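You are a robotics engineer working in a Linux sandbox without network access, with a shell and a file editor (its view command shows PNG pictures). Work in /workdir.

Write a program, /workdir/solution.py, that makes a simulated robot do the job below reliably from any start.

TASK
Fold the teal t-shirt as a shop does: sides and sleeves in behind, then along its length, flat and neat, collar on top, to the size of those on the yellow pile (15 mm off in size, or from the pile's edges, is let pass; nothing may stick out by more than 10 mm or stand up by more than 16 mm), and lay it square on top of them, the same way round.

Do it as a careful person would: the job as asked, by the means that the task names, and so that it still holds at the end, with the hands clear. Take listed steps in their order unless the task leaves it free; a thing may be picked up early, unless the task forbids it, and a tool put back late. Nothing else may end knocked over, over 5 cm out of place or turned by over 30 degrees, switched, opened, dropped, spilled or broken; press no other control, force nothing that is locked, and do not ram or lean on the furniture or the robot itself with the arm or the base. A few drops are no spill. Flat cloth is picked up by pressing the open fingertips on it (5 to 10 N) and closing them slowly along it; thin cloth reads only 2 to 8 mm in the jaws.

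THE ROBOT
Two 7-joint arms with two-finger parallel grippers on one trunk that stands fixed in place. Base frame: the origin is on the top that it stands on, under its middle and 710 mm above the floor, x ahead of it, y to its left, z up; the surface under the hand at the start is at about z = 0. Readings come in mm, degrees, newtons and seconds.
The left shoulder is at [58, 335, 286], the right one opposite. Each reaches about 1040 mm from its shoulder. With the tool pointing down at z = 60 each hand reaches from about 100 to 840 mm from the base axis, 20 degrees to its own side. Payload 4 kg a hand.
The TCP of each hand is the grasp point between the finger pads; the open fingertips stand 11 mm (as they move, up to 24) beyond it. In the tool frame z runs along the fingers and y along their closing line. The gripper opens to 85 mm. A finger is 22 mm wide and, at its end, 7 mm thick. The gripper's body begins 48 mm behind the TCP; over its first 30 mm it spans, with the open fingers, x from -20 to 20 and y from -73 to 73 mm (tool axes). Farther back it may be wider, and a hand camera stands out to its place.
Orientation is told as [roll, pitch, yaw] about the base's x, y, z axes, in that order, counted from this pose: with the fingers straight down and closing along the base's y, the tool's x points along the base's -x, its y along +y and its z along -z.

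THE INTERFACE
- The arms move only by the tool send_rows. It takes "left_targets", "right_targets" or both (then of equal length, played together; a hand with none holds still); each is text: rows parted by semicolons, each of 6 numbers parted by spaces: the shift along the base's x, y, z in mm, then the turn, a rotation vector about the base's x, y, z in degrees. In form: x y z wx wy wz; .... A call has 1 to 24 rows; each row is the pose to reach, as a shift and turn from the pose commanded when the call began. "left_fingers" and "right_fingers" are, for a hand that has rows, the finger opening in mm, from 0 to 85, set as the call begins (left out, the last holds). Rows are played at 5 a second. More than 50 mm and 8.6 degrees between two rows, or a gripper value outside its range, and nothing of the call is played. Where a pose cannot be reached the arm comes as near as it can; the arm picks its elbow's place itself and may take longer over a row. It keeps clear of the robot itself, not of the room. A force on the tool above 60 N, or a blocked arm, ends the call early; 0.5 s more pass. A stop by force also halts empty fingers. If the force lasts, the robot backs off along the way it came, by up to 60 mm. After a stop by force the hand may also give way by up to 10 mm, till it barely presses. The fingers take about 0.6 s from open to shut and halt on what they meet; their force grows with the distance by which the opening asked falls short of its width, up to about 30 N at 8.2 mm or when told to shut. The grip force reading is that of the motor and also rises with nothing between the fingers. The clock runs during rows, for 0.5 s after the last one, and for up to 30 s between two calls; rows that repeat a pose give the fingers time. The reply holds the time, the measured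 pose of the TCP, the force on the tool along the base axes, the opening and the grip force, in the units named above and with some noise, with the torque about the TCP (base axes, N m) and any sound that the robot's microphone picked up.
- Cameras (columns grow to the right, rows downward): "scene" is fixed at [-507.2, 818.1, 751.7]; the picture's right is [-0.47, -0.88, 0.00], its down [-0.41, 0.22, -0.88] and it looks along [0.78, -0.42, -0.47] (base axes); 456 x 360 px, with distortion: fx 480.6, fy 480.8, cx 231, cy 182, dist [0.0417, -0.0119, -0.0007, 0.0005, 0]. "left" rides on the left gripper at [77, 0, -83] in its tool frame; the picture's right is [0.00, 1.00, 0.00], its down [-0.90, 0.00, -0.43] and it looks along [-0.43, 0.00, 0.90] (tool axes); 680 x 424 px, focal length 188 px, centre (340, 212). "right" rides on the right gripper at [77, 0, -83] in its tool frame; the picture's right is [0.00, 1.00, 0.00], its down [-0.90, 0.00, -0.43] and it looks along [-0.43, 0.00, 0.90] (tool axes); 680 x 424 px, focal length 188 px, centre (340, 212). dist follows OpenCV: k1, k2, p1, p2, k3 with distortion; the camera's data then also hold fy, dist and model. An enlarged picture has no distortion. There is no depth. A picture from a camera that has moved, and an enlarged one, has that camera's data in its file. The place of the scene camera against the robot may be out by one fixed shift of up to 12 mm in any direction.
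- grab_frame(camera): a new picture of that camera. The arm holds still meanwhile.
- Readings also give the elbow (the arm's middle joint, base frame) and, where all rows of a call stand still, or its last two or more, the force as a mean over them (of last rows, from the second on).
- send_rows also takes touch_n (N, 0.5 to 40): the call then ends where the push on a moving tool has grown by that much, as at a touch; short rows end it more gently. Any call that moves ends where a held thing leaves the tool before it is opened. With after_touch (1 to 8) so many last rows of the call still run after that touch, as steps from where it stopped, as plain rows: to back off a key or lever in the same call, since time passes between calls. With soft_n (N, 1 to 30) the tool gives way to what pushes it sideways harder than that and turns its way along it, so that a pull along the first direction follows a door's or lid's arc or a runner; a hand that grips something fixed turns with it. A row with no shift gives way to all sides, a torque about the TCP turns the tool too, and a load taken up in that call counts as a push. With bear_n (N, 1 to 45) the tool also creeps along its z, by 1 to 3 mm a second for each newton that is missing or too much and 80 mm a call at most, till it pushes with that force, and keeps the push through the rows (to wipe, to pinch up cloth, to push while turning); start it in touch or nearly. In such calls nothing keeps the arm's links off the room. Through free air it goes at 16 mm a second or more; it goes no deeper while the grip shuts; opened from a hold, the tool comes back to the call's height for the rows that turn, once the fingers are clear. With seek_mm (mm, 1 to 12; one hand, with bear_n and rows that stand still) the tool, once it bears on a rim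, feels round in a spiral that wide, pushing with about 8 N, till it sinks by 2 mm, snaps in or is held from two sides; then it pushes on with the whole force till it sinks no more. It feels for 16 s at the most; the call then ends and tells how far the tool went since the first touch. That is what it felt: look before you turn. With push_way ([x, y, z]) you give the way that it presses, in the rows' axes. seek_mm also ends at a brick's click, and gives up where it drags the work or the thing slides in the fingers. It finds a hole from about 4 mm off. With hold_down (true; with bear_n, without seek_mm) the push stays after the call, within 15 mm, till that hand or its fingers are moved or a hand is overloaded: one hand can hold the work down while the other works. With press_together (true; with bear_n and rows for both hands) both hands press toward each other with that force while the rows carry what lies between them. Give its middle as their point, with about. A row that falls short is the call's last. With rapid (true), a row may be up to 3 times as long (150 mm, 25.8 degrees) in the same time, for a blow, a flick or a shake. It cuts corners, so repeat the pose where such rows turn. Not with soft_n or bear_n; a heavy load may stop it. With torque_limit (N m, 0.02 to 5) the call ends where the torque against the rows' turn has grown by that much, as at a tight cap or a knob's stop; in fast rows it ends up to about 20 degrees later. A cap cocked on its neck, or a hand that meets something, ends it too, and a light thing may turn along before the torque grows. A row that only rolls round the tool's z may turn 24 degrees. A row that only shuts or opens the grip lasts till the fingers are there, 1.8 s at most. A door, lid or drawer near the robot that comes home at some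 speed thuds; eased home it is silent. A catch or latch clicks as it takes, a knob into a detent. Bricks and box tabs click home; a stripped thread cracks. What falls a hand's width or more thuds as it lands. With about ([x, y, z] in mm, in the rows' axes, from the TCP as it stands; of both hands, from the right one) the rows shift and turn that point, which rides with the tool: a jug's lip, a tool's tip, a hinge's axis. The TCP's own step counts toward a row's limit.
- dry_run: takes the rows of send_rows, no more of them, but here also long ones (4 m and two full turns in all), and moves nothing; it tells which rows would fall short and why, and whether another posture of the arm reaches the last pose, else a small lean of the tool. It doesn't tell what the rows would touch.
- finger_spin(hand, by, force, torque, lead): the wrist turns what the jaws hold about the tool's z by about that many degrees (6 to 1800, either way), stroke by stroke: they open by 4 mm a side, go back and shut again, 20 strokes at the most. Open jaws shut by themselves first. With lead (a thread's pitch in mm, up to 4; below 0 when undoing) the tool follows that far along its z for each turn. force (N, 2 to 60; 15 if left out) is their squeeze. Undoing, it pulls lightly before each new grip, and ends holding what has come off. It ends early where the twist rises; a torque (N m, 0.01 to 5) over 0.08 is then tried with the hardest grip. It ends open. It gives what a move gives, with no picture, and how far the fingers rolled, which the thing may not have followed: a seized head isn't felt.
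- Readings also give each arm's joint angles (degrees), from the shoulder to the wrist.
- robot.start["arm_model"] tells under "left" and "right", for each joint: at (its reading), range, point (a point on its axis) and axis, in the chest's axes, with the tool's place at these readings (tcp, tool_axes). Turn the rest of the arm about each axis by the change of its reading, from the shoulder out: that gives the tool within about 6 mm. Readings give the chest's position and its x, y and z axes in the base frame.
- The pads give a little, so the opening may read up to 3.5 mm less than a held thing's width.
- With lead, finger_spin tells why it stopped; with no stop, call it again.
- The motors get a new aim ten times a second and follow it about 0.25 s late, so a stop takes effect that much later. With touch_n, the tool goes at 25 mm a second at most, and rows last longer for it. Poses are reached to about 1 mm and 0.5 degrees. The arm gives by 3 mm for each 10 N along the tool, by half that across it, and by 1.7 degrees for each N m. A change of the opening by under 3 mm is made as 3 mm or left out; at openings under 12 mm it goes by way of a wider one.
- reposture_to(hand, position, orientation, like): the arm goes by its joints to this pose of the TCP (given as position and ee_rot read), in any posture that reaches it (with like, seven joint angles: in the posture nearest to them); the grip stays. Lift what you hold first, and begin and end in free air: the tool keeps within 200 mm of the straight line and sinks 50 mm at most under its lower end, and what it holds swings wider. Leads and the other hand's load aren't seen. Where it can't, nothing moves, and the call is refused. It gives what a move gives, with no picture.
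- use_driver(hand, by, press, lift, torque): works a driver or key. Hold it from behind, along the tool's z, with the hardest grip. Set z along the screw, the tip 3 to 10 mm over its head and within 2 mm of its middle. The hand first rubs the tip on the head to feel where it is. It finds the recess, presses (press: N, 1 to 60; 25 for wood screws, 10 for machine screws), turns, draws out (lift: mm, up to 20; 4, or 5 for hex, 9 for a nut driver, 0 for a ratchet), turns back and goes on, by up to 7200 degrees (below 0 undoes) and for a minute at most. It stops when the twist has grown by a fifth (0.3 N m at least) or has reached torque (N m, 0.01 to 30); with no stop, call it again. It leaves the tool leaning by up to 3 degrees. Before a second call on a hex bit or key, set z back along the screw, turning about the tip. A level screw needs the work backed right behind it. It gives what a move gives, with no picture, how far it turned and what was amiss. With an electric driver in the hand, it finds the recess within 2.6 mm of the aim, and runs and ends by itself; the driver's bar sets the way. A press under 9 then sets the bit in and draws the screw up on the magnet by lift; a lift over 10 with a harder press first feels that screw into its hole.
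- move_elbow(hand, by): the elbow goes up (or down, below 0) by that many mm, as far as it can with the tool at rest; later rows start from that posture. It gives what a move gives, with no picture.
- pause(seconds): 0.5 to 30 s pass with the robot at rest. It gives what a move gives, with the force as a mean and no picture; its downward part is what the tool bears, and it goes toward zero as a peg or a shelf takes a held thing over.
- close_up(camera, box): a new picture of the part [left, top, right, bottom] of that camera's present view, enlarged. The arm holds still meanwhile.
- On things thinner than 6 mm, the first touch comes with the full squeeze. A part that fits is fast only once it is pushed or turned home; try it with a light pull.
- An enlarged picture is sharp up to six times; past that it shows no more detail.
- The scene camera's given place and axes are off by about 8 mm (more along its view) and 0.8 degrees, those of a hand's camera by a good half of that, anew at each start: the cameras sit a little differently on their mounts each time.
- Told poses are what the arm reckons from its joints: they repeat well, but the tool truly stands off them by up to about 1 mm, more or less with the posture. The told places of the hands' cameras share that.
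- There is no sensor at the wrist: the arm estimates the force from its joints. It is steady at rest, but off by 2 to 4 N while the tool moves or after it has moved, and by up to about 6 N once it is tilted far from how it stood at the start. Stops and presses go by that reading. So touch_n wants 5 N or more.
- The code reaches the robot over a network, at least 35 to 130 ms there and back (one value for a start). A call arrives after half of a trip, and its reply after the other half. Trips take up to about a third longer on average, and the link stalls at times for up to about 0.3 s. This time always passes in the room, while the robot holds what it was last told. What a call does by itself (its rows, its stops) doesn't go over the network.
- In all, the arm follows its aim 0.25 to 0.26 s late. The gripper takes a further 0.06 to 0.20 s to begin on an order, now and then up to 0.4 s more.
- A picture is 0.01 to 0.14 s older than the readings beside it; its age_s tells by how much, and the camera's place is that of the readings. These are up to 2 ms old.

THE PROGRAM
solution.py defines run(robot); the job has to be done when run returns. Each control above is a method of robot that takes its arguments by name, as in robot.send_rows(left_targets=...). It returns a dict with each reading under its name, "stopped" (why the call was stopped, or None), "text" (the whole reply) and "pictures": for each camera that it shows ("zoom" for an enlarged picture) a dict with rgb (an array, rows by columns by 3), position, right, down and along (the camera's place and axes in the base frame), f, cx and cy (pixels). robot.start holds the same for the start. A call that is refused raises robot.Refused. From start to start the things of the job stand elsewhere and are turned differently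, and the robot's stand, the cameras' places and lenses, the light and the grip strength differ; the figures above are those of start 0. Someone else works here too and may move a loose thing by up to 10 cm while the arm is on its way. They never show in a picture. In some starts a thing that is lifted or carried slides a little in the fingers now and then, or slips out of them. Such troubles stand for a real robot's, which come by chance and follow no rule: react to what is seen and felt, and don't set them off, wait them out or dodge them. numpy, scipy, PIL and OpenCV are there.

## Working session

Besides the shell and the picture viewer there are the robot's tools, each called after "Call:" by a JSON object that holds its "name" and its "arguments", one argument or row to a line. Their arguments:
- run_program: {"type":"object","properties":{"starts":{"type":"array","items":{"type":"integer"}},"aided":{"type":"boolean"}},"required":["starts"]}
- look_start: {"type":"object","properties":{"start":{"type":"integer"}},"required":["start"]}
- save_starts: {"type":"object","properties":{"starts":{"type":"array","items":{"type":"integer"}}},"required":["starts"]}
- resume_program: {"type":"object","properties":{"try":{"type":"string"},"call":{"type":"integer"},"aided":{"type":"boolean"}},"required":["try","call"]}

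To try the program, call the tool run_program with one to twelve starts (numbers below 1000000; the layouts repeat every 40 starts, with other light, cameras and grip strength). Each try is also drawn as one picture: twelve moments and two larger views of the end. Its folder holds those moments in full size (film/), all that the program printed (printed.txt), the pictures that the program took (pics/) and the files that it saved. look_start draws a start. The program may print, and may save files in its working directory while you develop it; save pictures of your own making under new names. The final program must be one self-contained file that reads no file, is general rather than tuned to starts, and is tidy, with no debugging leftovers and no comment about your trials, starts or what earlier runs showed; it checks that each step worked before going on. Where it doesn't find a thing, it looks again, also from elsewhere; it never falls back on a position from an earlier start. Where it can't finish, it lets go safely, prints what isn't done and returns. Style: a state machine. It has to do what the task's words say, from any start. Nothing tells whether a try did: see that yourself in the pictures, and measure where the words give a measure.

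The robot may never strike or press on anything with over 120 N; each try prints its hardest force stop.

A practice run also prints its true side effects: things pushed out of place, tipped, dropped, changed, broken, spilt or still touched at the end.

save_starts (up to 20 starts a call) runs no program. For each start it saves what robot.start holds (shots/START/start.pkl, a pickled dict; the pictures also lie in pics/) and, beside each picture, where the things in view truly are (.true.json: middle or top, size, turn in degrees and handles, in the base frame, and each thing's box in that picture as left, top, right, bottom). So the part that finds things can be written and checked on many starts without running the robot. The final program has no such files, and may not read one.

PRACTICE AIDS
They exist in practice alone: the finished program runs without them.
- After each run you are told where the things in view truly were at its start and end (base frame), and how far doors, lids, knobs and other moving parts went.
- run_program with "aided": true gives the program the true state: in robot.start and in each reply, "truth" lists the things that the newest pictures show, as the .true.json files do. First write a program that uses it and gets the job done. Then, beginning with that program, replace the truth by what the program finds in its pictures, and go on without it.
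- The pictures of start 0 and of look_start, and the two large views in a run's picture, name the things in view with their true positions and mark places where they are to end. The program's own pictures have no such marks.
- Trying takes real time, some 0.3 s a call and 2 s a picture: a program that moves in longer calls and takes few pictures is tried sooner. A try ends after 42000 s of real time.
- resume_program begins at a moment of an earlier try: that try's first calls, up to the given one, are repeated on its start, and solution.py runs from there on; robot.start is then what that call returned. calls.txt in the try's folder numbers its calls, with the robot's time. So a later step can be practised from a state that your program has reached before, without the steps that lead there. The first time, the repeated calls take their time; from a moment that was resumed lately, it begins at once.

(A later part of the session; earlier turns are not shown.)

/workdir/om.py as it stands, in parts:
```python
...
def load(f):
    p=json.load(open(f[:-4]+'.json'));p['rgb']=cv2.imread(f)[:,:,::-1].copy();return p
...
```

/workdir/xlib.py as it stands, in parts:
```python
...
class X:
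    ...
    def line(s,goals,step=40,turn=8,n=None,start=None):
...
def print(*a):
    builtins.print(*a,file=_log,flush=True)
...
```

```bash
cd /workdir; cat kin.py; cat e5.py
```

```text
R0=np.diag([-1.,1.,-1.])
class Arm:
    def __init__(s,start,h):
        m=start['arm_model'][h]
        c=np.array(start['chest position'],float);A=np.array(start['chest axes'],float).T
        s.at=np.array(m['at']);s.lim=np.array(m['range'])
        s.pt=np.array(m['point'])@A.T+c;s.ax=np.array(m['axis'])@A.T
        s.ax/=np.linalg.norm(s.ax,axis=1)[:,None]
        s.tcp=A@np.array(m['tcp'])+c;s.R=A@np.array(m['tool_axes']).T
    def fk(s,q):
        R=np.eye(3);t=np.zeros(3);P=[];A=[]
        M=Rot.from_rotvec(s.ax*np.radians(q-s.at)[:,None]).as_matrix()
        for i in range(7):
            P.append(R@s.pt[i]+t);A.append(R@s.ax[i])
            t=t+R@(s.pt[i]-M[i]@s.pt[i]);R=R@M[i]
        return R@s.tcp+t,R@s.R,np.array(P),np.array(A)
    def ik(s,p,r,q,w3=1.0,n=30):
        q=np.array(q,float);T=r.as_matrix()@R0
        for _ in range(n):
            t,R,P,A=s.fk(q)
            e=np.r_[(p-t)/300,Rot.from_matrix(T@R.T).as_rotvec(),-np.radians(q[2])*w3]
            J=np.vstack([np.cross(A,t-P).T/300,A.T,np.eye(7)[2]*w3])
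            d=np.linalg.solve(J.T@J+1e-4*np.eye(7),J.T@e)
            d*=min(1,.4/np.abs(d).max());q+=np.degrees(d)
            if np.abs(d).max()<1e-3:break
        return q,np.linalg.norm(e[:6])*300
    def up(s,p,r,j7=None):
        w=p-309.5*(r.as_matrix()@R0)[:,2]-s.pt[0]
        az=np.degrees(np.arctan2(w[1],w[0]))*s.ax[0][2]
        q,e=s.ik(p,r,[az,35,0,80,0,65,0]);q[6]=(q[6]+180)%360-180
        return q,e
def repost(x,h,p,r):
    a=Arm(x.r.start,h);q,e=a.up(np.array(p,float),r)
    x.last=x.r.reposture_to(hand=h,position=[float(v) for v in p],orientation=[float(v) for v in r.as_euler('xyz',degrees=True)],like=[float(v) for v in q])
    print('repost',h,q.round(0),x.last['stopped'])
    x.cmd[h]=(np.array(p,float),r)
def dry(x,pts):
    a={}
    for h in pts[0]:
        p0,r0=x.cmd[h]
        a[h+'_targets']='; '.join(' '.join('%.2f'%v for v in np.r_[np.array(g[h][0])-p0,(g[h][1]*r0.inv()).as_rotvec(degrees=True)]) for g in pts)
    t=time.time();r=x.r.dry_run(**a);print('DRY %.1fs'%(time.time()-t),{k:v for k,v in r.items()});return r
def follow(a,q,p,r,n=2):
    q=np.array(q,float);T=r.as_matrix()@R0
    for k in range(n):
        t,R,P,A=a.fk(q)
        e=np.r_[(p-t)/1000,Rot.from_matrix(T@R.T).as_rotvec()]
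        J=np.vstack([np.cross(A,t-P).T/1000,A.T])
        q+=np.degrees(J.T@np.linalg.solve(J@J.T+1e-5*np.eye(6),e))
    return q
def balls(a,q):
    t,R,P,A=a.fk(q);B=[]
    def seg(p,q_,r,n): B.extend(np.r_[p+(q_-p)*k,r] for k in np.linspace(0,1,n))
    seg(P[0]*[1,1,0],P[1],48,8);seg(P[1],P[3],52,12);seg(P[3],P[5],48,9);seg(P[5],t-85*R[:,2],42,8)
    for i in (1,3,5): seg(P[i]-25*A[i],P[i]+25*A[i],46,2)
    for l,r in (((75,0,-95),25),((60,0,-150),30),((60,30,-150),22),((60,-30,-150),22),((-40,0,-105),24),((0,40,-50),24),((0,-40,-50),24),((0,0,0),22)): B.append(np.r_[t+R@l,r])
    return np.array(B)
def gap(A,B): return (np.linalg.norm(A[:,None,:3]-B[None,:,:3],axis=2)-A[:,None,3]-B[None,:,3]).min()
import os
BASE={'left':np.array([58,335,0.]),'right':np.array([58,-335,0.])}
def sides_under(x,f,v1,v2):
    us={'left':22,'right':345};R={'left':rot(f.a+180),'right':rot(f.a-180)}
    for s,vv in ((-1,v1),(1,v2)):
        vp=dict(zip(H,vv))
        G=lambda d,h_:{h:(f(us[h],s*(vp[h]+d),24+h_),R[h]) for h in H}
        x.way([G(0,46),G(0,5)],step=45,fingers={h:30 for h in H}); pinch(x,H)
        if s<0: e=30;pts=[(-15,25),(-110,160),(-190,200),(-175,165),(-80,50),(e-12,8),(e,5)]
        else: e=34-13;pts=[(-12,25),(-12,80),(-40,135),(-85,168),(-135,165),(-135,135),(-55,50),(e-12,8),(e,5)]
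        x.way([G(*p) for p in pts],step=30); x.show('down')
        x.hold(H,1,fingers={h:24 for h in H})
        x.way([G(e,36),G(e-70,176)],step=45); x.show('off')
        t=teal(x,H)
        if s<0:
            c=np.array(t['own_corners']);a=ang(c[3]-c[0])-ang([302,80])
            f=F(f(0,-45),f.a).near(flat(c[0])-150.5*D(a+90),a)
    return strip_frame(F(f(0,25),f.a),t)
def sides_over(x,f,w):
    us={'left':22,'right':345};vp=dict(zip(H,w));g=F(np.array([500,20,0])-205*D(-20),-20)
    G=lambda f,v,h_:{h:(f(us[h],v+vp[h]-96 if f is g else v-vp[h]+96,24+h_),rot(f.a+180)) for h in H}
    x.way([G(f,-96,46),G(f,-96,5)],step=45,fingers={h:30 for h in H}); pinch(x,H)
    x.way([G(f,-90,30),G(f,-40,170),G(g,-90,300),G(g,-250,365)],step=32); x.show('up'); teal(x,('scene',))
    x.way([G(g,-245,335),G(g,20,55),G(g,76,10),G(g,88,7)],step=32); x.show('down')
    x.hold(H,1,fingers={h:24 for h in H})
    x.way([G(g,88,36),G(g,-30,190)],step=45); x.show('off'); t=teal(x,H)
    c=np.array(t['own_corners']);a=ang(c[3]-c[0])-ang([302,-80])
    f=g.near(flat(c[0])+150.5*D(a+90),a)
    tip=flat(c[3]) if np.linalg.norm(flat(c[3])-f(302,-231))<40 else f(302,-231)
    ut,vt=(tip-f.o)@f.U,-(tip-f.o)@f.V
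    u0={'left':18,'right':ut-16};v0={'left':136,'right':vt-24};v1={'left':2*(w[0]-6)-121+9,'right':2*(w[1]-6)-194+9}
    R=rot(f.a+180)
    x.way([{h:(f(u0[h],-v0[h],z),R) for h in H} for z in (70,29)],step=45,fingers={h:30 for h in H}); pinch(x,H)
    pts=[]
    for th in (15,45,75,105,135,160,180):
        d={}
        for h in H:
            a0=v0[h]-8;m=(a0+v1[h])/2;r=(a0-v1[h])/2
            d[h]=(f(u0[h]+(286-u0[h])*th/180*(h=='right'),-(m+r*np.cos(np.radians(th))),24+(r*.95)*np.sin(np.radians(th))+(9 if h=='left' else 12)),R)
        pts.append(d)
    x.way(pts,step=30); x.show('down')
    x.hold(H,1,fingers={h:24 for h in H})
    x.way([{h:(x.cmd[h][0]+30*Z,R) for h in H},{h:(f(us[h]-20,0,215),R) for h in H}],step=45); x.show('off')
    return strip_frame(f,teal(x,H))
def abreast(x,f,u,v,tl=6):
    S={'left':1,'right':-1}
    G=lambda u,h_,k=0,ro=0:{h:(f(u,S[h]*(v+k),24+h_),(tilt(-f.U,min(ro,0)) if ro<0 else rot())*tilt(S[h]*f.V,tl)*rot(f.a+180+90*S[h])) for h in H}
    x.go({'left':(f(60,120,200),None),'right':(f(330,-120,200),None)},step=45)
    return G
def press(x,f,G):
    for u in (48,140):
        x.way([G(u,50),G(u,12)],step=45,fingers={h:85 for h in H}); bear(x,H,12); x.way([G(u,50)],step=45)
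    x.way([G(90,170,20)],step=45); x.show('off'); return teal(x,H)
def length_under(x,f,op,low):
    G=abreast(x,f,186,76)
    x.way([G(186,106,30),G(186,46),G(186,9)],step=45,fingers={h:op for h in H}); pinch(x,H)
    if low: e=50;x.way([G(196,26),G(270,150),G(290,185)],step=30);x.show('up');teal(x,H);x.way([G(275,160),G(e+70,50),G(e+10,12),G(e,9)],step=30)
    else: e=170;x.way([G(196,26),G(390,200)],step=30);x.show('up');teal(x,H);x.way([G(385,175),G(e+85,60),G(e+10,12),G(e,9)],step=30)
    x.show('down');x.hold(H,1,fingers={h:30 for h in H})
    x.way([G(e,41),G(e+80,170,20)],step=45); x.show('off')
    return packet_frame(F(f(e-10,0),f.a),teal(x,H)),lambda u,h,k=0:G(e-10+u,h,k)
def collar_over(x,f,mode):
    u0,v0=(335,58) if mode=='deep' else (369,70)
    G=abreast(x,f,u0,v0,9 if mode!='deep' else 12)
    x.way([G(u0,106,30),G(u0,46),G(u0,9)],step=45,fingers={h:34 for h in H}); pinch(x,H)
    e=180-(u0-17-196);m=(u0-12+e)/2;r=(u0-12-e)/2
    if mode in('arc','fast','deep'): pts=[(m+r*np.cos(t),14+(r-8)*np.sin(t),0,20*t/np.pi) for t in np.radians([12,35,60,90,120,145,165,180])]
    elif mode=='tent': pts=[(m+r*np.cos(t),14+(r-8)*np.sin(t),0,0) for t in np.radians([12,35,60,85])]+[(150,140,0,10),(e+20,30,0,20),(e,14,0,20)]
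    else: hh=65 if mode=='low' else 105;pts=[(u0-20,25),(u0-20-hh*.6,hh),(e+hh*.6+10,hh,0,20),(e+8,22,0,20),(e,14,0,20)]
    if mode=='fast': x.way([G(*p) for p in pts[1::2]]+[G(*pts[-1])],step=149,rapid=True)
    else: x.way([G(*p) for p in pts],step=32)
    x.show('down');teal(x,H);x.hold(H,1,fingers={h:26 for h in H})
    x.way([G(e-15,45,0,20),G(90,170,20)],step=45); x.show('off')
    return packet_frame(F(f(180,0),f.a+180),teal(x,H)),lambda u,h,k=0:G(180-u,h,k)
def hem_over(x,f):
    G=abreast(x,f,12,70,9)
    x.way([G(12,106,30),G(12,46),G(12,9)],step=45,fingers={h:34 for h in H}); pinch(x,H)
    e=340;m=(24+e)/2;r=(e-24)/2
    x.way([G(m-r*np.cos(t),14+(r-8)*np.sin(t),0,-15*t/np.pi) for t in np.radians([12,35,60,90,120,145,165,180])],step=32)
    x.hold(H,1,fingers={h:26 for h in H})
    x.way([G(e+15,45,0,-15),G(240,170,20)],step=45); x.show('off');teal(x,H)
    x.way([G(190,50),G(190,9)],step=45,fingers={h:40 for h in H}); pinch(x,H)
    x.way([G(190,30),G(150,190),G(70,225),G(85,190),G(220,55),G(270,12),G(280,9)],step=32)
    x.hold(H,1,fingers={h:30 for h in H})
    x.way([G(280,41),G(190,170,20)],step=45); x.show('off')
    return packet_frame(F(f(290,0),f.a+180),teal(x,H)),lambda u,h,k=0:G(290-u,h,k)
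def pose(p,h_,heading):
    p=flat(p);d=p-BASE['left'];r=np.linalg.norm(d)
    R=rot(heading+90)
    if r<255: R=tilt(d,np.degrees(np.arcsin((255-r)/309)))*R
    return {'left':(p+(24+h_)*Z,R)}
def take_crease(x,f):
    hd=f.a+180
    x.way([pose(f(10,0),150,hd),pose(f(10,0),46,hd),pose(f(10,0),7,hd)],step=45,fingers={'left':40});pinch(x,['left']);teal(x)
def climb(x,pf):
    hd=pf.a+180
    x.way([pose(pf(u,0),h,hd) for u,h in((250,80),(170,88))],step=22);x.show('edge');teal(x,H)
    x.way([pose(pf(u,0),h,hd) for u,h in((90,58),(25,54),(10,52))],step=22);x.show('down');teal(x,H)
    x.hold(['left'],1,fingers={'left':30})
    x.way([pose(pf(15,0),90,hd),pose(pf(110,10),220,hd)],step=40);x.show('end');teal(x,H)
    x.pic('left','endz',[220,60,460,240])
def tow(x,f,pf):
    take_crease(x,f)
    a=f(5,0);b=pf(320,0);c=[a,a-f.U*260,b+pf.U*300,b];tail=f(115,0);pts=[]
    for t in np.linspace(0,1,19)[1:]:
        p=(1-t)**3*c[0]+3*t*(1-t)**2*c[1]+3*t*t*(1-t)*c[2]+t**3*c[3]
        d=p-tail;d/=np.linalg.norm(d);tail=p-110*d;pts.append(pose(p,14,ang(d)))
    x.way(pts,step=35);x.show('towed');teal(x,H)
def slide(x,f,g,v):
    hd=f.a+180;A=['left']
    x.way([pose(f(90,v),h,hd) for h in (150,46,8)],step=45,fingers={'left':85});bear(x,A,6)
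    z=x.cmd['left'][0][2]-24
    x.way([pose(g(90,v),z,g.a+180)],step=25,bear_n=6);x.show('slid');x.sync('left')
    x.way([pose(g(90,v),40,g.a+180),pose(g(90,0),200,g.a+180)],step=45);x.show('off')
    return packet_frame(g,teal(x,H))
def fly(x,f,pf,take=True):
    hd=f.a+180
    if take: take_crease(x,f)
    x.way([pose(f(20,0),35,hd),pose(f(150,0),235,hd)],step=30);x.show('up');teal(x,H)
    mid=pf.a+180+((hd-pf.a-180+270)%360-270)/2
    x.way([pose((f(150,0)+pf(430,0))/2,240,mid),pose(pf(430,0),235,pf.a+180)],step=30);x.show('over');teal(x,H)
    x.way([pose(pf(415,0),200,pf.a+180),pose(pf(290,0),80,pf.a+180)],step=28)
def run(robot):
    var=int(os.getcwd().split('start')[-1])//40%12
    x=X(robot);o,U,V,a=frame(robot);f=F(o,a)
    pf=F(np.array([274,348,0])-99.5*D(9),9)
    for h in ('right','left'): repost(x,h,f(22 if h=='left' else 345,60 if h=='left' else -100,200),rot(a+180))
    cfg=[('U',(73,73),(96,96),40,0,'slide',1),('U',(60,76),(84,98),40,0,'fly',0),('U',(50,78),(74,100),50,0,'slide',1),('U',(60,76),(84,98),40,1,'slide',0),('U',(60,76),(84,98),60,2,'direct',0),
         ('F',(96,96),'arc','tow',0),('F',(90,98),'low','tow',1),('F',(90,98),'tent','tow',1),('F',(90,98),'fast','tow',0),('F',(84,98),'hem','fly',0),('F',(90,98),'deep','fly',1),('F',(84,98),'mid','tow',0)][var]
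    print(cfg)
    how=cfg[-2]
    if cfg[0]=='U':
        f=sides_under(x,f,cfg[1],cfg[2])
        if how!='direct': f,G=length_under(x,f,cfg[3],cfg[4])
    else:
        f=sides_over(x,f,cfg[1])
        f,G=hem_over(x,f) if cfg[2]=='hem' else collar_over(x,f,cfg[2])
    if cfg[-1]: f=packet_frame(f,press(x,f,G))
    x.go({'right':(np.array([400,-330,330]),rot(a+90))},step=45)
    x.go({'right':(np.array([400,-330,330]),tilt(D(-90),25)*rot(a+90))},step=45)
    if cfg[0]=='F': x.way([{'left':(x.cmd['left'][0],rot(f.a+270+k))} for k in (90,)],step=45)
    if how=='direct':
        x.way([pose(f(186,0),h,f.a+180) for h in (150,46,5)],step=45,fingers={'left':60});pinch(x,['left'])
        fly(x,F(f(186,0),f.a),pf,False)
    elif how=='fly': fly(x,f,pf)
    elif how=='tow': tow(x,f,pf)
    else:
        g=slide(x,f,F(pf(300,0),pf.a),40);take_crease(x,g)
    climb(x,pf)
```

```bash
cd /workdir; cat mock0.py; cat om.py sel.py tr.py; python3 - <<'E'
import cv2,numpy as np
ims=[cv2.imread(f'shots/{s}/pics/000_scene.png') for s in (0,36,20,25,12,24)]
cv2.imwrite('tmp/m.png',np.vstack([np.hstack(ims[:3]),np.hstack(ims[3:])]))
E
ls shots/0 shots/0/pics; cat shots/0/pics/000_scene.true.json | head -c 2500
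```

```text
import sys,pickle,json,os
exec(open('solution.py').read())
class Mock:
    class Refused(Exception):pass
    def __init__(s,n):
        s.start=pickle.load(open(f'shots/{n%40}/start.pkl','rb'))
        s.start['truth']=sum([json.load(open(f'shots/{n%40}/pics/000_{c}.true.json'))['things'] for c in ('left','right','scene')],[])
        s.a={h:Arm(s.start,h) for h in H};s.q={h:np.array(s.start[h+'_joint angles']) for h in H};s.t=0
        s.c={h:(np.array(s.start[h+'_position']),rot()) for h in H}
    def rep(s):
        d=dict(s.start);d['time']=s.t;d['pictures']={'x':None}
        for h in H: d[h+'_position']=s.c[h][0].round(1).tolist();d[h+'_ee_rot']=s.c[h][1].as_euler('xyz',degrees=True).round(1).tolist();d[h+'_joint angles']=s.q[h].round(0).tolist()
        return d
    def grab_frame(s,camera): return s.rep()
    def close_up(s,**k): return s.rep()
    def reposture_to(s,hand,position,orientation,like):
        s.q[hand]=np.array(like);s.c[hand]=(np.array(position),Rot.from_euler('xyz',orientation,degrees=True));return s.rep()
    def send_rows(s,**k):
        rows={h:np.array([r.split() for r in k[h+'_targets'].split(';')],float) for h in H if h+'_targets' in k}
        c0=dict(s.c);g=1e9;ym=-1e9;j6=99;err=0;j4=0;j7=0
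        for i in range(len(list(rows.values())[0])):
            for h in rows:
                r=rows[h][i];new=(c0[h][0]+r[:3],Rot.from_rotvec(r[3:],degrees=True)*c0[h][1])
                assert np.linalg.norm(new[0]-s.c[h][0])<=(150 if k.get('rapid') else 50) and np.degrees((new[1]*s.c[h][1].inv()).magnitude())<8.6
                s.c[h]=new;s.q[h]=follow(s.a[h],s.q[h],*new,3);j6=min(j6,s.q[h][5]);j4=max(j4,s.q[h][3]);j7=max(j7,abs(s.q[h][6]));err=max(err,np.linalg.norm(s.a[h].fk(s.q[h])[0]-new[0]))
            B=[balls(s.a[h],s.q[h]) for h in H];g=min(g,gap(*B));ym=max(ym,(B[0][:,1]+B[0][:,3]).max());s.t+=.2
        s.t+=.5;print('      '+('BAD ' if g<10 or j6<8 or j4>143 or j7>168 or err>2 else '')+'t %.0f '%s.t+'rows %d gap %.0f ymax %.0f j6 %.0f j4 %.0f j7 %.0f err %.0f'%(i+1,g,ym,j6,j4,j7,err))
        return s.rep()
n=int(sys.argv[1]);os.makedirs(f'tmp/x_start{n}',exist_ok=True);m=Mock(n);os.chdir(f'tmp/x_start{n}');run(m)
import cv2,glob,sys,os,json,numpy as np,re
from mont import mont
from ortho import ortho
# python3 om.py ncols res half z run:idx,..  top-down crops round the teal blob
def load(f):
    p=json.load(open(f[:-4]+'.json'));p['rgb']=cv2.imread(f)[:,:,::-1].copy();return p
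def top(fs,res,half,z):
    ps=[load(f) for f in fs];cs=[]
    for p in ps:
        im,ok,u,v,w=ortho(p,-200,900,-500,900,4.,z);im=im.astype(int)
        m=ok&(im[...,1]-im[...,0]>12)&(im[...,2]-im[...,0]>10)&(im[...,1]>im[...,2]-8)
        cs.append(m)
    m=cv2.morphologyEx(np.any(cs,0).astype('u1'),cv2.MORPH_OPEN,np.ones((5,5)));i,j=np.nonzero(m)
    if not len(i): i=j=np.array([150])
    cx,cy=900-4*(i.min()+i.max())/2,900-4*(j.min()+j.max())/2
    out=None;best=None
    for p in ps:
        im,ok,u,v,w=ortho(p,cx-half,cx+half,cy-half,cy+half,res,z)
        sc=np.where(ok,1000/np.maximum(w,1),-1)*np.where((v>232)&(p['f']<200),.01*(v<330),1)
        if out is None: out,best=im,sc
        else: k=sc>best;out[k]=im[k];best=np.maximum(best,sc)
    out=out[:,:,::-1].copy();n=out.shape[0]
    for k in range(0,int(2*half),50): cv2.line(out,(int(k/res),n-6),(int(k/res),n),(0,0,0),1)
    return out
if __name__=='__main__':
    n=int(sys.argv[1]);res=float(sys.argv[2]);half=float(sys.argv[3]);z=float(sys.argv[4]);ims=[]
    for a in sys.argv[5:]:
        d,ix=a.split(':');d=glob.glob('runs/*'+d)[-1];fs=sorted(glob.glob(d+'/pics/*.png'))[3:]
        for i in ix.split(','):
            f=[fs[int(k)] for k in i.split('+')];im=top(f,res,half,z)
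            cv2.putText(im,d.split('start')[-1]+' '+os.path.basename(f[0])[:-4],(5,15),0,.45,(0,0,255),1);ims.append(im)
    cv2.imwrite('tmp/m.png',mont(ims,n))
import cv2,glob,sys,os
from mont import mont
# python3 sel.py ncols scale crop rundir:idx,idx ...   (idx counts pictures after the three start ones)
n=int(sys.argv[1]);sc=float(sys.argv[2]);crop=sys.argv[3]
ims=[]
for a in sys.argv[4:]:
    d,ix=a.split(':');d=glob.glob('runs/*'+d)[-1] if not os.path.isdir(d) else d
    fs=sorted(glob.glob(d+'/pics/*.png'))[3:]
    for i in ix.split(','):
        if int(i)>=len(fs): continue
        f=fs[int(i)];im=cv2.imread(f)
        if crop!='-' and im.shape[1]==680 and 'zoom' not in f:
            l,t,r,b=map(int,crop.split(','));im=im[t:b,l:r]
        im=cv2.resize(im,None,fx=sc,fy=sc,interpolation=cv2.INTER_CUBIC if sc>1 else cv2.INTER_AREA);cv2.putText(im,d.split('start')[-1]+' '+os.path.basename(f)[:-4],(5,15),0,.5,(0,0,255),1);ims.append(im)
cv2.imwrite('tmp/m.png',mont(ims,n))
import sys,ast,numpy as np,glob
for a in sys.argv[1:]:
    d=glob.glob('runs/*'+a)[-1];tag='';print(d)
    for l in open(d+'/log.txt'):
        if l.startswith('('): print(l.strip())
        if ' t=' in l and not l.startswith(' '): tag=l.split(' t=')[0]
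        if l.startswith('   T {'):
            t=ast.literal_eval(l[5:]);n=np.array(t['neck']);c=np.array(t['centre']);U=(n-c)*[1,1,0];U/=np.linalg.norm(U);V=np.cross([0,0,1],U)
            f=lambda p:'(%4.0f %4.0f %2.0f)'%((p-n)@U,(p-n)@V,p[2])
            if tag in('off','end'): print('%-5s top %3.0f cz %3.0f ang %4.0f'%(tag,t['top_z'],c[2],np.degrees(np.arctan2(U[1],U[0]))),' out',*[f(np.array(p)) for p in t['corners']],' own',*[f(np.array(p)) for p in t['own_corners']])
shots/0:
pics
start.pkl

shots/0/pics:
000_left.json
000_left.png
000_left.true.json
000_right.json
000_right.png
000_right.true.json
000_scene.json
000_scene.png
000_scene.true.json
{"time_s": 0.0, "things": [{"name": "teal t-shirt", "centre": [417.0, 241.0, 2.0], "corners": [[242.0, 56.0, 3.0], [557.0, 32.0, 3.0], [475.0, 485.0, 3.0], [188.0, 353.0, 2.0]], "top_z": 9.0, "own_corners": [[188.0, 353.0, 2.0], [242.0, 56.0, 3.0], [557.0, 32.0, 3.0], [475.0, 485.0, 3.0]], "lies_open": 1.0, "neck": [594.0, 273.0, 2.0], "box": [163, 196, 353, 302]}, {"name": "yellow shampoo bar box", "centre": [330.0, -93.0, 15.0], "size": [68.0, 50.0, 30.0], "yaw": -93.0, "tilt": 0, "foot_top_z": [0.0, 30.0], "box": [357, 204, 389, 227]}, {"name": "folded yellow t-shirt", "centre": [234.0, 628.0, 30.0], "size": [180.0, 199.0, 20.0], "yaw": -100.0, "tilt": 0, "foot_top_z": [20.0, 41.0], "box": [94, 289, 190, 365]}, {"name": "purple scalp oil box", "centre": [410.0, -160.0, 17.0], "size": [90.0, 34.0, 34.0], "yaw": -88.0, "tilt": 0, "foot_top_z": [0.0, 34.0], "box": [356, 185, 387, 207]}, {"name": "folded yellow t-shirt", "centre": [227.0, 633.0, 10.0], "size": [180.0, 199.0, 20.0], "yaw": -102.0, "tilt": 0, "foot_top_z": [-2.0, 22.0], "box": [94, 323, 186, 365]}, {"name": "green curl butter jar", "centre": [240.0, -100.0,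 21.0], "size": [52.0, 52.0, 42.0], "yaw": -97.0, "tilt": 0, "foot_top_z": [0.0, 42.0], "box": [389, 216, 411, 239]}, {"name": "silver edge balm tin", "centre": [310.0, -185.0, 14.0], "size": [50.0, 50.0, 28.0], "yaw": -81.0, "tilt": 0, "foot_top_z": [0.0, 28.0], "box": [393, 202, 412, 218]}, {"name": "pink hair mask jar", "centre": [220.0, -185.0, 21.0], "size": [52.0, 52.0, 42.0], "yaw": -86.0, "tilt": 0, "foot_top_z": [0.0, 42.0], "box": [417, 211, 440, 234]}]}
```

View /workdir/tmp/m.png

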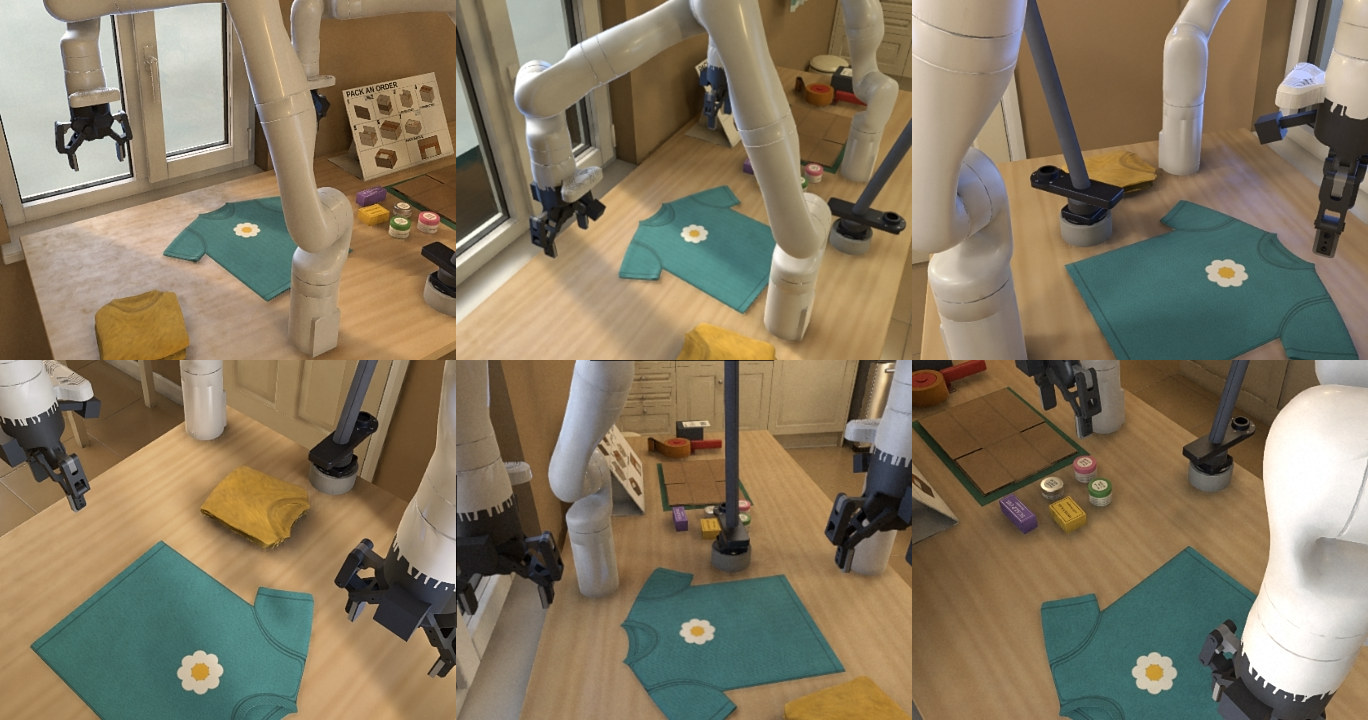

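```bash
cd /workdir; cat > lay.py <<'E'
import json,pickle,numpy as np
def things(n): return sum([json.load(open(f'/workdir/shots/{n%40}/pics/000_{c}.true.json'))['things'] for c in ('left','right','scene')],[])
def layout(n):
    T=things(n);t=[t for t in T if t['name'].startswith('teal')][0]
    c=np.array(t['own_corners']);o=(c[0]+c[1])/2;o[2]=0
    U=np.array(t['neck'])-o;a=np.degrees(np.arctan2(U[1],U[0]))
    P=[p for p in T if p['name'].startswith('folded') and p['centre'][2]>20]
    if not P: return o,a,None,None
    p=P[0];return o,a,np.array(p['centre'])*[1,1,0],a+(p['yaw']+90-a+90)%180-90
def start(n): return pickle.load(open(f'/workdir/shots/{n%40}/start.pkl','rb'))
if __name__=='__main__':
    for n in range(40):
        o,a,p,b=layout(n);U=np.array([np.cos(np.radians(a)),np.sin(np.radians(a)),0]);V=np.cross([0,0,1],U)
        j=[t for t in things(n) if t['name'].startswith('yellow sham')]
        r=lambda q:'(%4.0f %4.0f)'%((q-o)@U,(q-o)@V)
        print(n,'hem',o[:2].round(),'%.0f'%a,'| pile',None if p is None else (p[:2].round().tolist(),round(b),r(p)),'| box',r(np.array(j[0]['centre'])) if j else None)
E
python3 lay.py
```

```text
0 hem [215. 204.] 10 | pile ([234.0, 628.0], -10, '(  94  413)') | box (  60 -313)
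1 hem [114.   2.] -2 | pile ([266.0, 372.0], -24, '( 141  374)') | box ( 227 -339)
2 hem [176. 226.] 4 | pile ([192.0, 534.0], 2, '(  38  306)') | box ( 128 -379)
3 hem [176. 276.] 4 | pile ([232.0, 642.0], 3, '(  82  361)') | box ( 128 -379)
4 hem [176. 250.] 3 | pile ([226.0, 637.0], -16, '(  72  383)') | box ( 135 -352)
5 hem [188.  64.] 9 | pile ([237.0, 488.0], -13, '( 117  411)') | box (  90 -325)
6 hem [169. 260.] 5 | pile ([179.0, 667.0], 21, '(  47  404)') | box (  83 -312)
7 hem [176. 326.] 4 | pile ([266.0, 667.0], 2, '( 114  334)') | box ( 128 -379)
8 hem [126. -24.] 4 | pile ([262.0, 332.0], 13, '( 161  346)') | box ( 128 -379)
9 hem [124.  60.] 10 | pile ([261.0, 485.0], -10, '( 207  396)') | box ( 104 -324)
10 hem [179. -18.] -0 | pile ([273.0, 399.0], 5, '(  91  418)') | box ( 153 -324)
11 hem [114. -60.] 1 | pile ([361.0, 340.0], 12, '( 252  398)') | box ( 162 -334)
12 hem [226. 124.] -86 | pile ([515.0, 86.0], -75, '(  59  286)') | box None
13 hem [129. 129.] 3 | pile ([166.0, 530.0], 1, '(  61  398)') | box ( 132 -330)
14 hem [176. 176.] 4 | pile ([248.0, 512.0], 1, '(  96  330)') | box ( 128 -379)
15 hem [153. 150.] 11 | pile ([251.0, 563.0], 30, '( 177  385)') | box ( 116 -323)
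16 hem [138. 236.] 1 | pile ([206.0, 634.0], -5, '(  73  397)') | box ( 189 -332)
17 hem [158. 248.] 4 | pile ([281.0, 648.0], 6, '( 152  390)') | box ( 145 -353)
18 hem [ 496. -138.] 85 | pile ([187.0, -63.0], 110, '(  49  314)') | box None
19 hem [ 524. -116.] 97 | pile ([203.0, -124.0], 105, '(  34  319)') | box None
20 hem [ 142. -194.] 54 | pile None | box ( 117 -328)
21 hem [ 78. -52.] -2 | pile ([281.0, 351.0], 11, '( 192  409)') | box ( 211 -335)
22 hem [198. 158.] 9 | pile ([194.0, 557.0], -26, '(  58  395)') | box (  85 -318)
23 hem [ 163. -156.] 52 | pile None | box (  84 -331)
24 hem [176. 276.] 4 | pile ([420.0, 664.0], -2, '( 271  370)') | box ( 128 -379)
25 hem [ 522. -141.] 92 | pile ([184.0, -56.0], 101, '(  94  335)') | box ( 162 -326)
26 hem [146. 230.] 5 | pile ([154.0, 593.0], -14, '(  42  361)') | box ( 153 -338)
27 hem [190. 138.] -2 | pile ([291.0, 528.0], -7, '(  88  393)') | box ( 151 -327)
28 hem [ 543. -142.] 96 | pile ([198.0, -56.0], 83, '( 120  335)') | box None
29 hem [ 534. -116.] 100 | pile ([180.0, -74.0], 70, '( 100  342)') | box None
30 hem [169. 182.] 6 | pile ([288.0, 599.0], -9, '( 163  402)') | box (  75 -335)
31 hem [133. 248.] 1 | pile ([166.0, 595.0], 29, '(  39  346)') | box ( 191 -345)
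32 hem [ 512. -146.] 90 | pile ([197.0, -102.0], 78, '(  46  315)') | box None
33 hem [203. 292.] 0 | pile ([175.0, 650.0], 23, '( -26  358)') | box ( 125 -336)
34 hem [222. -36.] 8 | pile ([274.0, 348.0], 9, '( 104  373)') | box (  66 -319)
35 hem [148. 182.] 4 | pile ([227.0, 554.0], -28, '( 107  365)') | box ( 157 -338)
36 hem [128. 208.] -8 | pile ([128.0, 516.0], 8, '( -45  305)') | box ( 201 -325)
37 hem [226. 124.] -86 | pile ([573.0, 120.0], -67, '(  29  346)') | box None
38 hem [158. 166.] 9 | pile ([168.0, 534.0], -24, '(  68  361)') | box ( 122 -333)
39 hem [194. 244.] 11 | pile ([253.0, 681.0], -10, '( 140  419)') | box (  81 -307)
```

```bash
cd /workdir; python3 - <<'E'
import cv2,numpy as np,json
ims=[]
for s in (36,20,25,12,24,23):
    im=cv2.imread(f'shots/{s}/pics/000_scene.png');p=json.load(open(f'shots/{s}/pics/000_scene.json'))
    if s==36: print({k:v for k,v in p.items()})
    im=cv2.resize(im,None,fx=1,fy=1)
    def pr(P):
        d=np.array(P,float)-p['position'];w=d@p['along'];return int(p['cx']+p['f']*(d@p['right'])/w),int(p['cy']+p['f']*(d@p['down'])/w)
    for a,b,c in (((0,0,0),(0,0,85),(0,0,255)),((0,0,85),(-130,0,600),(0,255,0)),((30,0,85),(-90,0,85),(255,0,0)),((0,-80,85),(0,80,85),(255,255,0))): cv2.line(im,pr(a),pr(b),c,1)
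    ims.append(im)
cv2.imwrite('tmp/m.png',np.vstack([np.hstack(ims[:3]),np.hstack(ims[3:])]))
E
```

```text
{'position': [-85.6, 1028.8, 875.7], 'right': [-0.8755, -0.4832, 0.0], 'down': [-0.2806, 0.5085, -0.814], 'along': [0.3933, -0.7127, -0.5808], 'f': 480.6, 'cx': 231.0, 'cy': 182.0, 'fy': 480.8, 'dist': [0.0417, -0.0119, -0.0007, 0.0005, 0], 'model': 'radial', 'age_s': 0.076}
```

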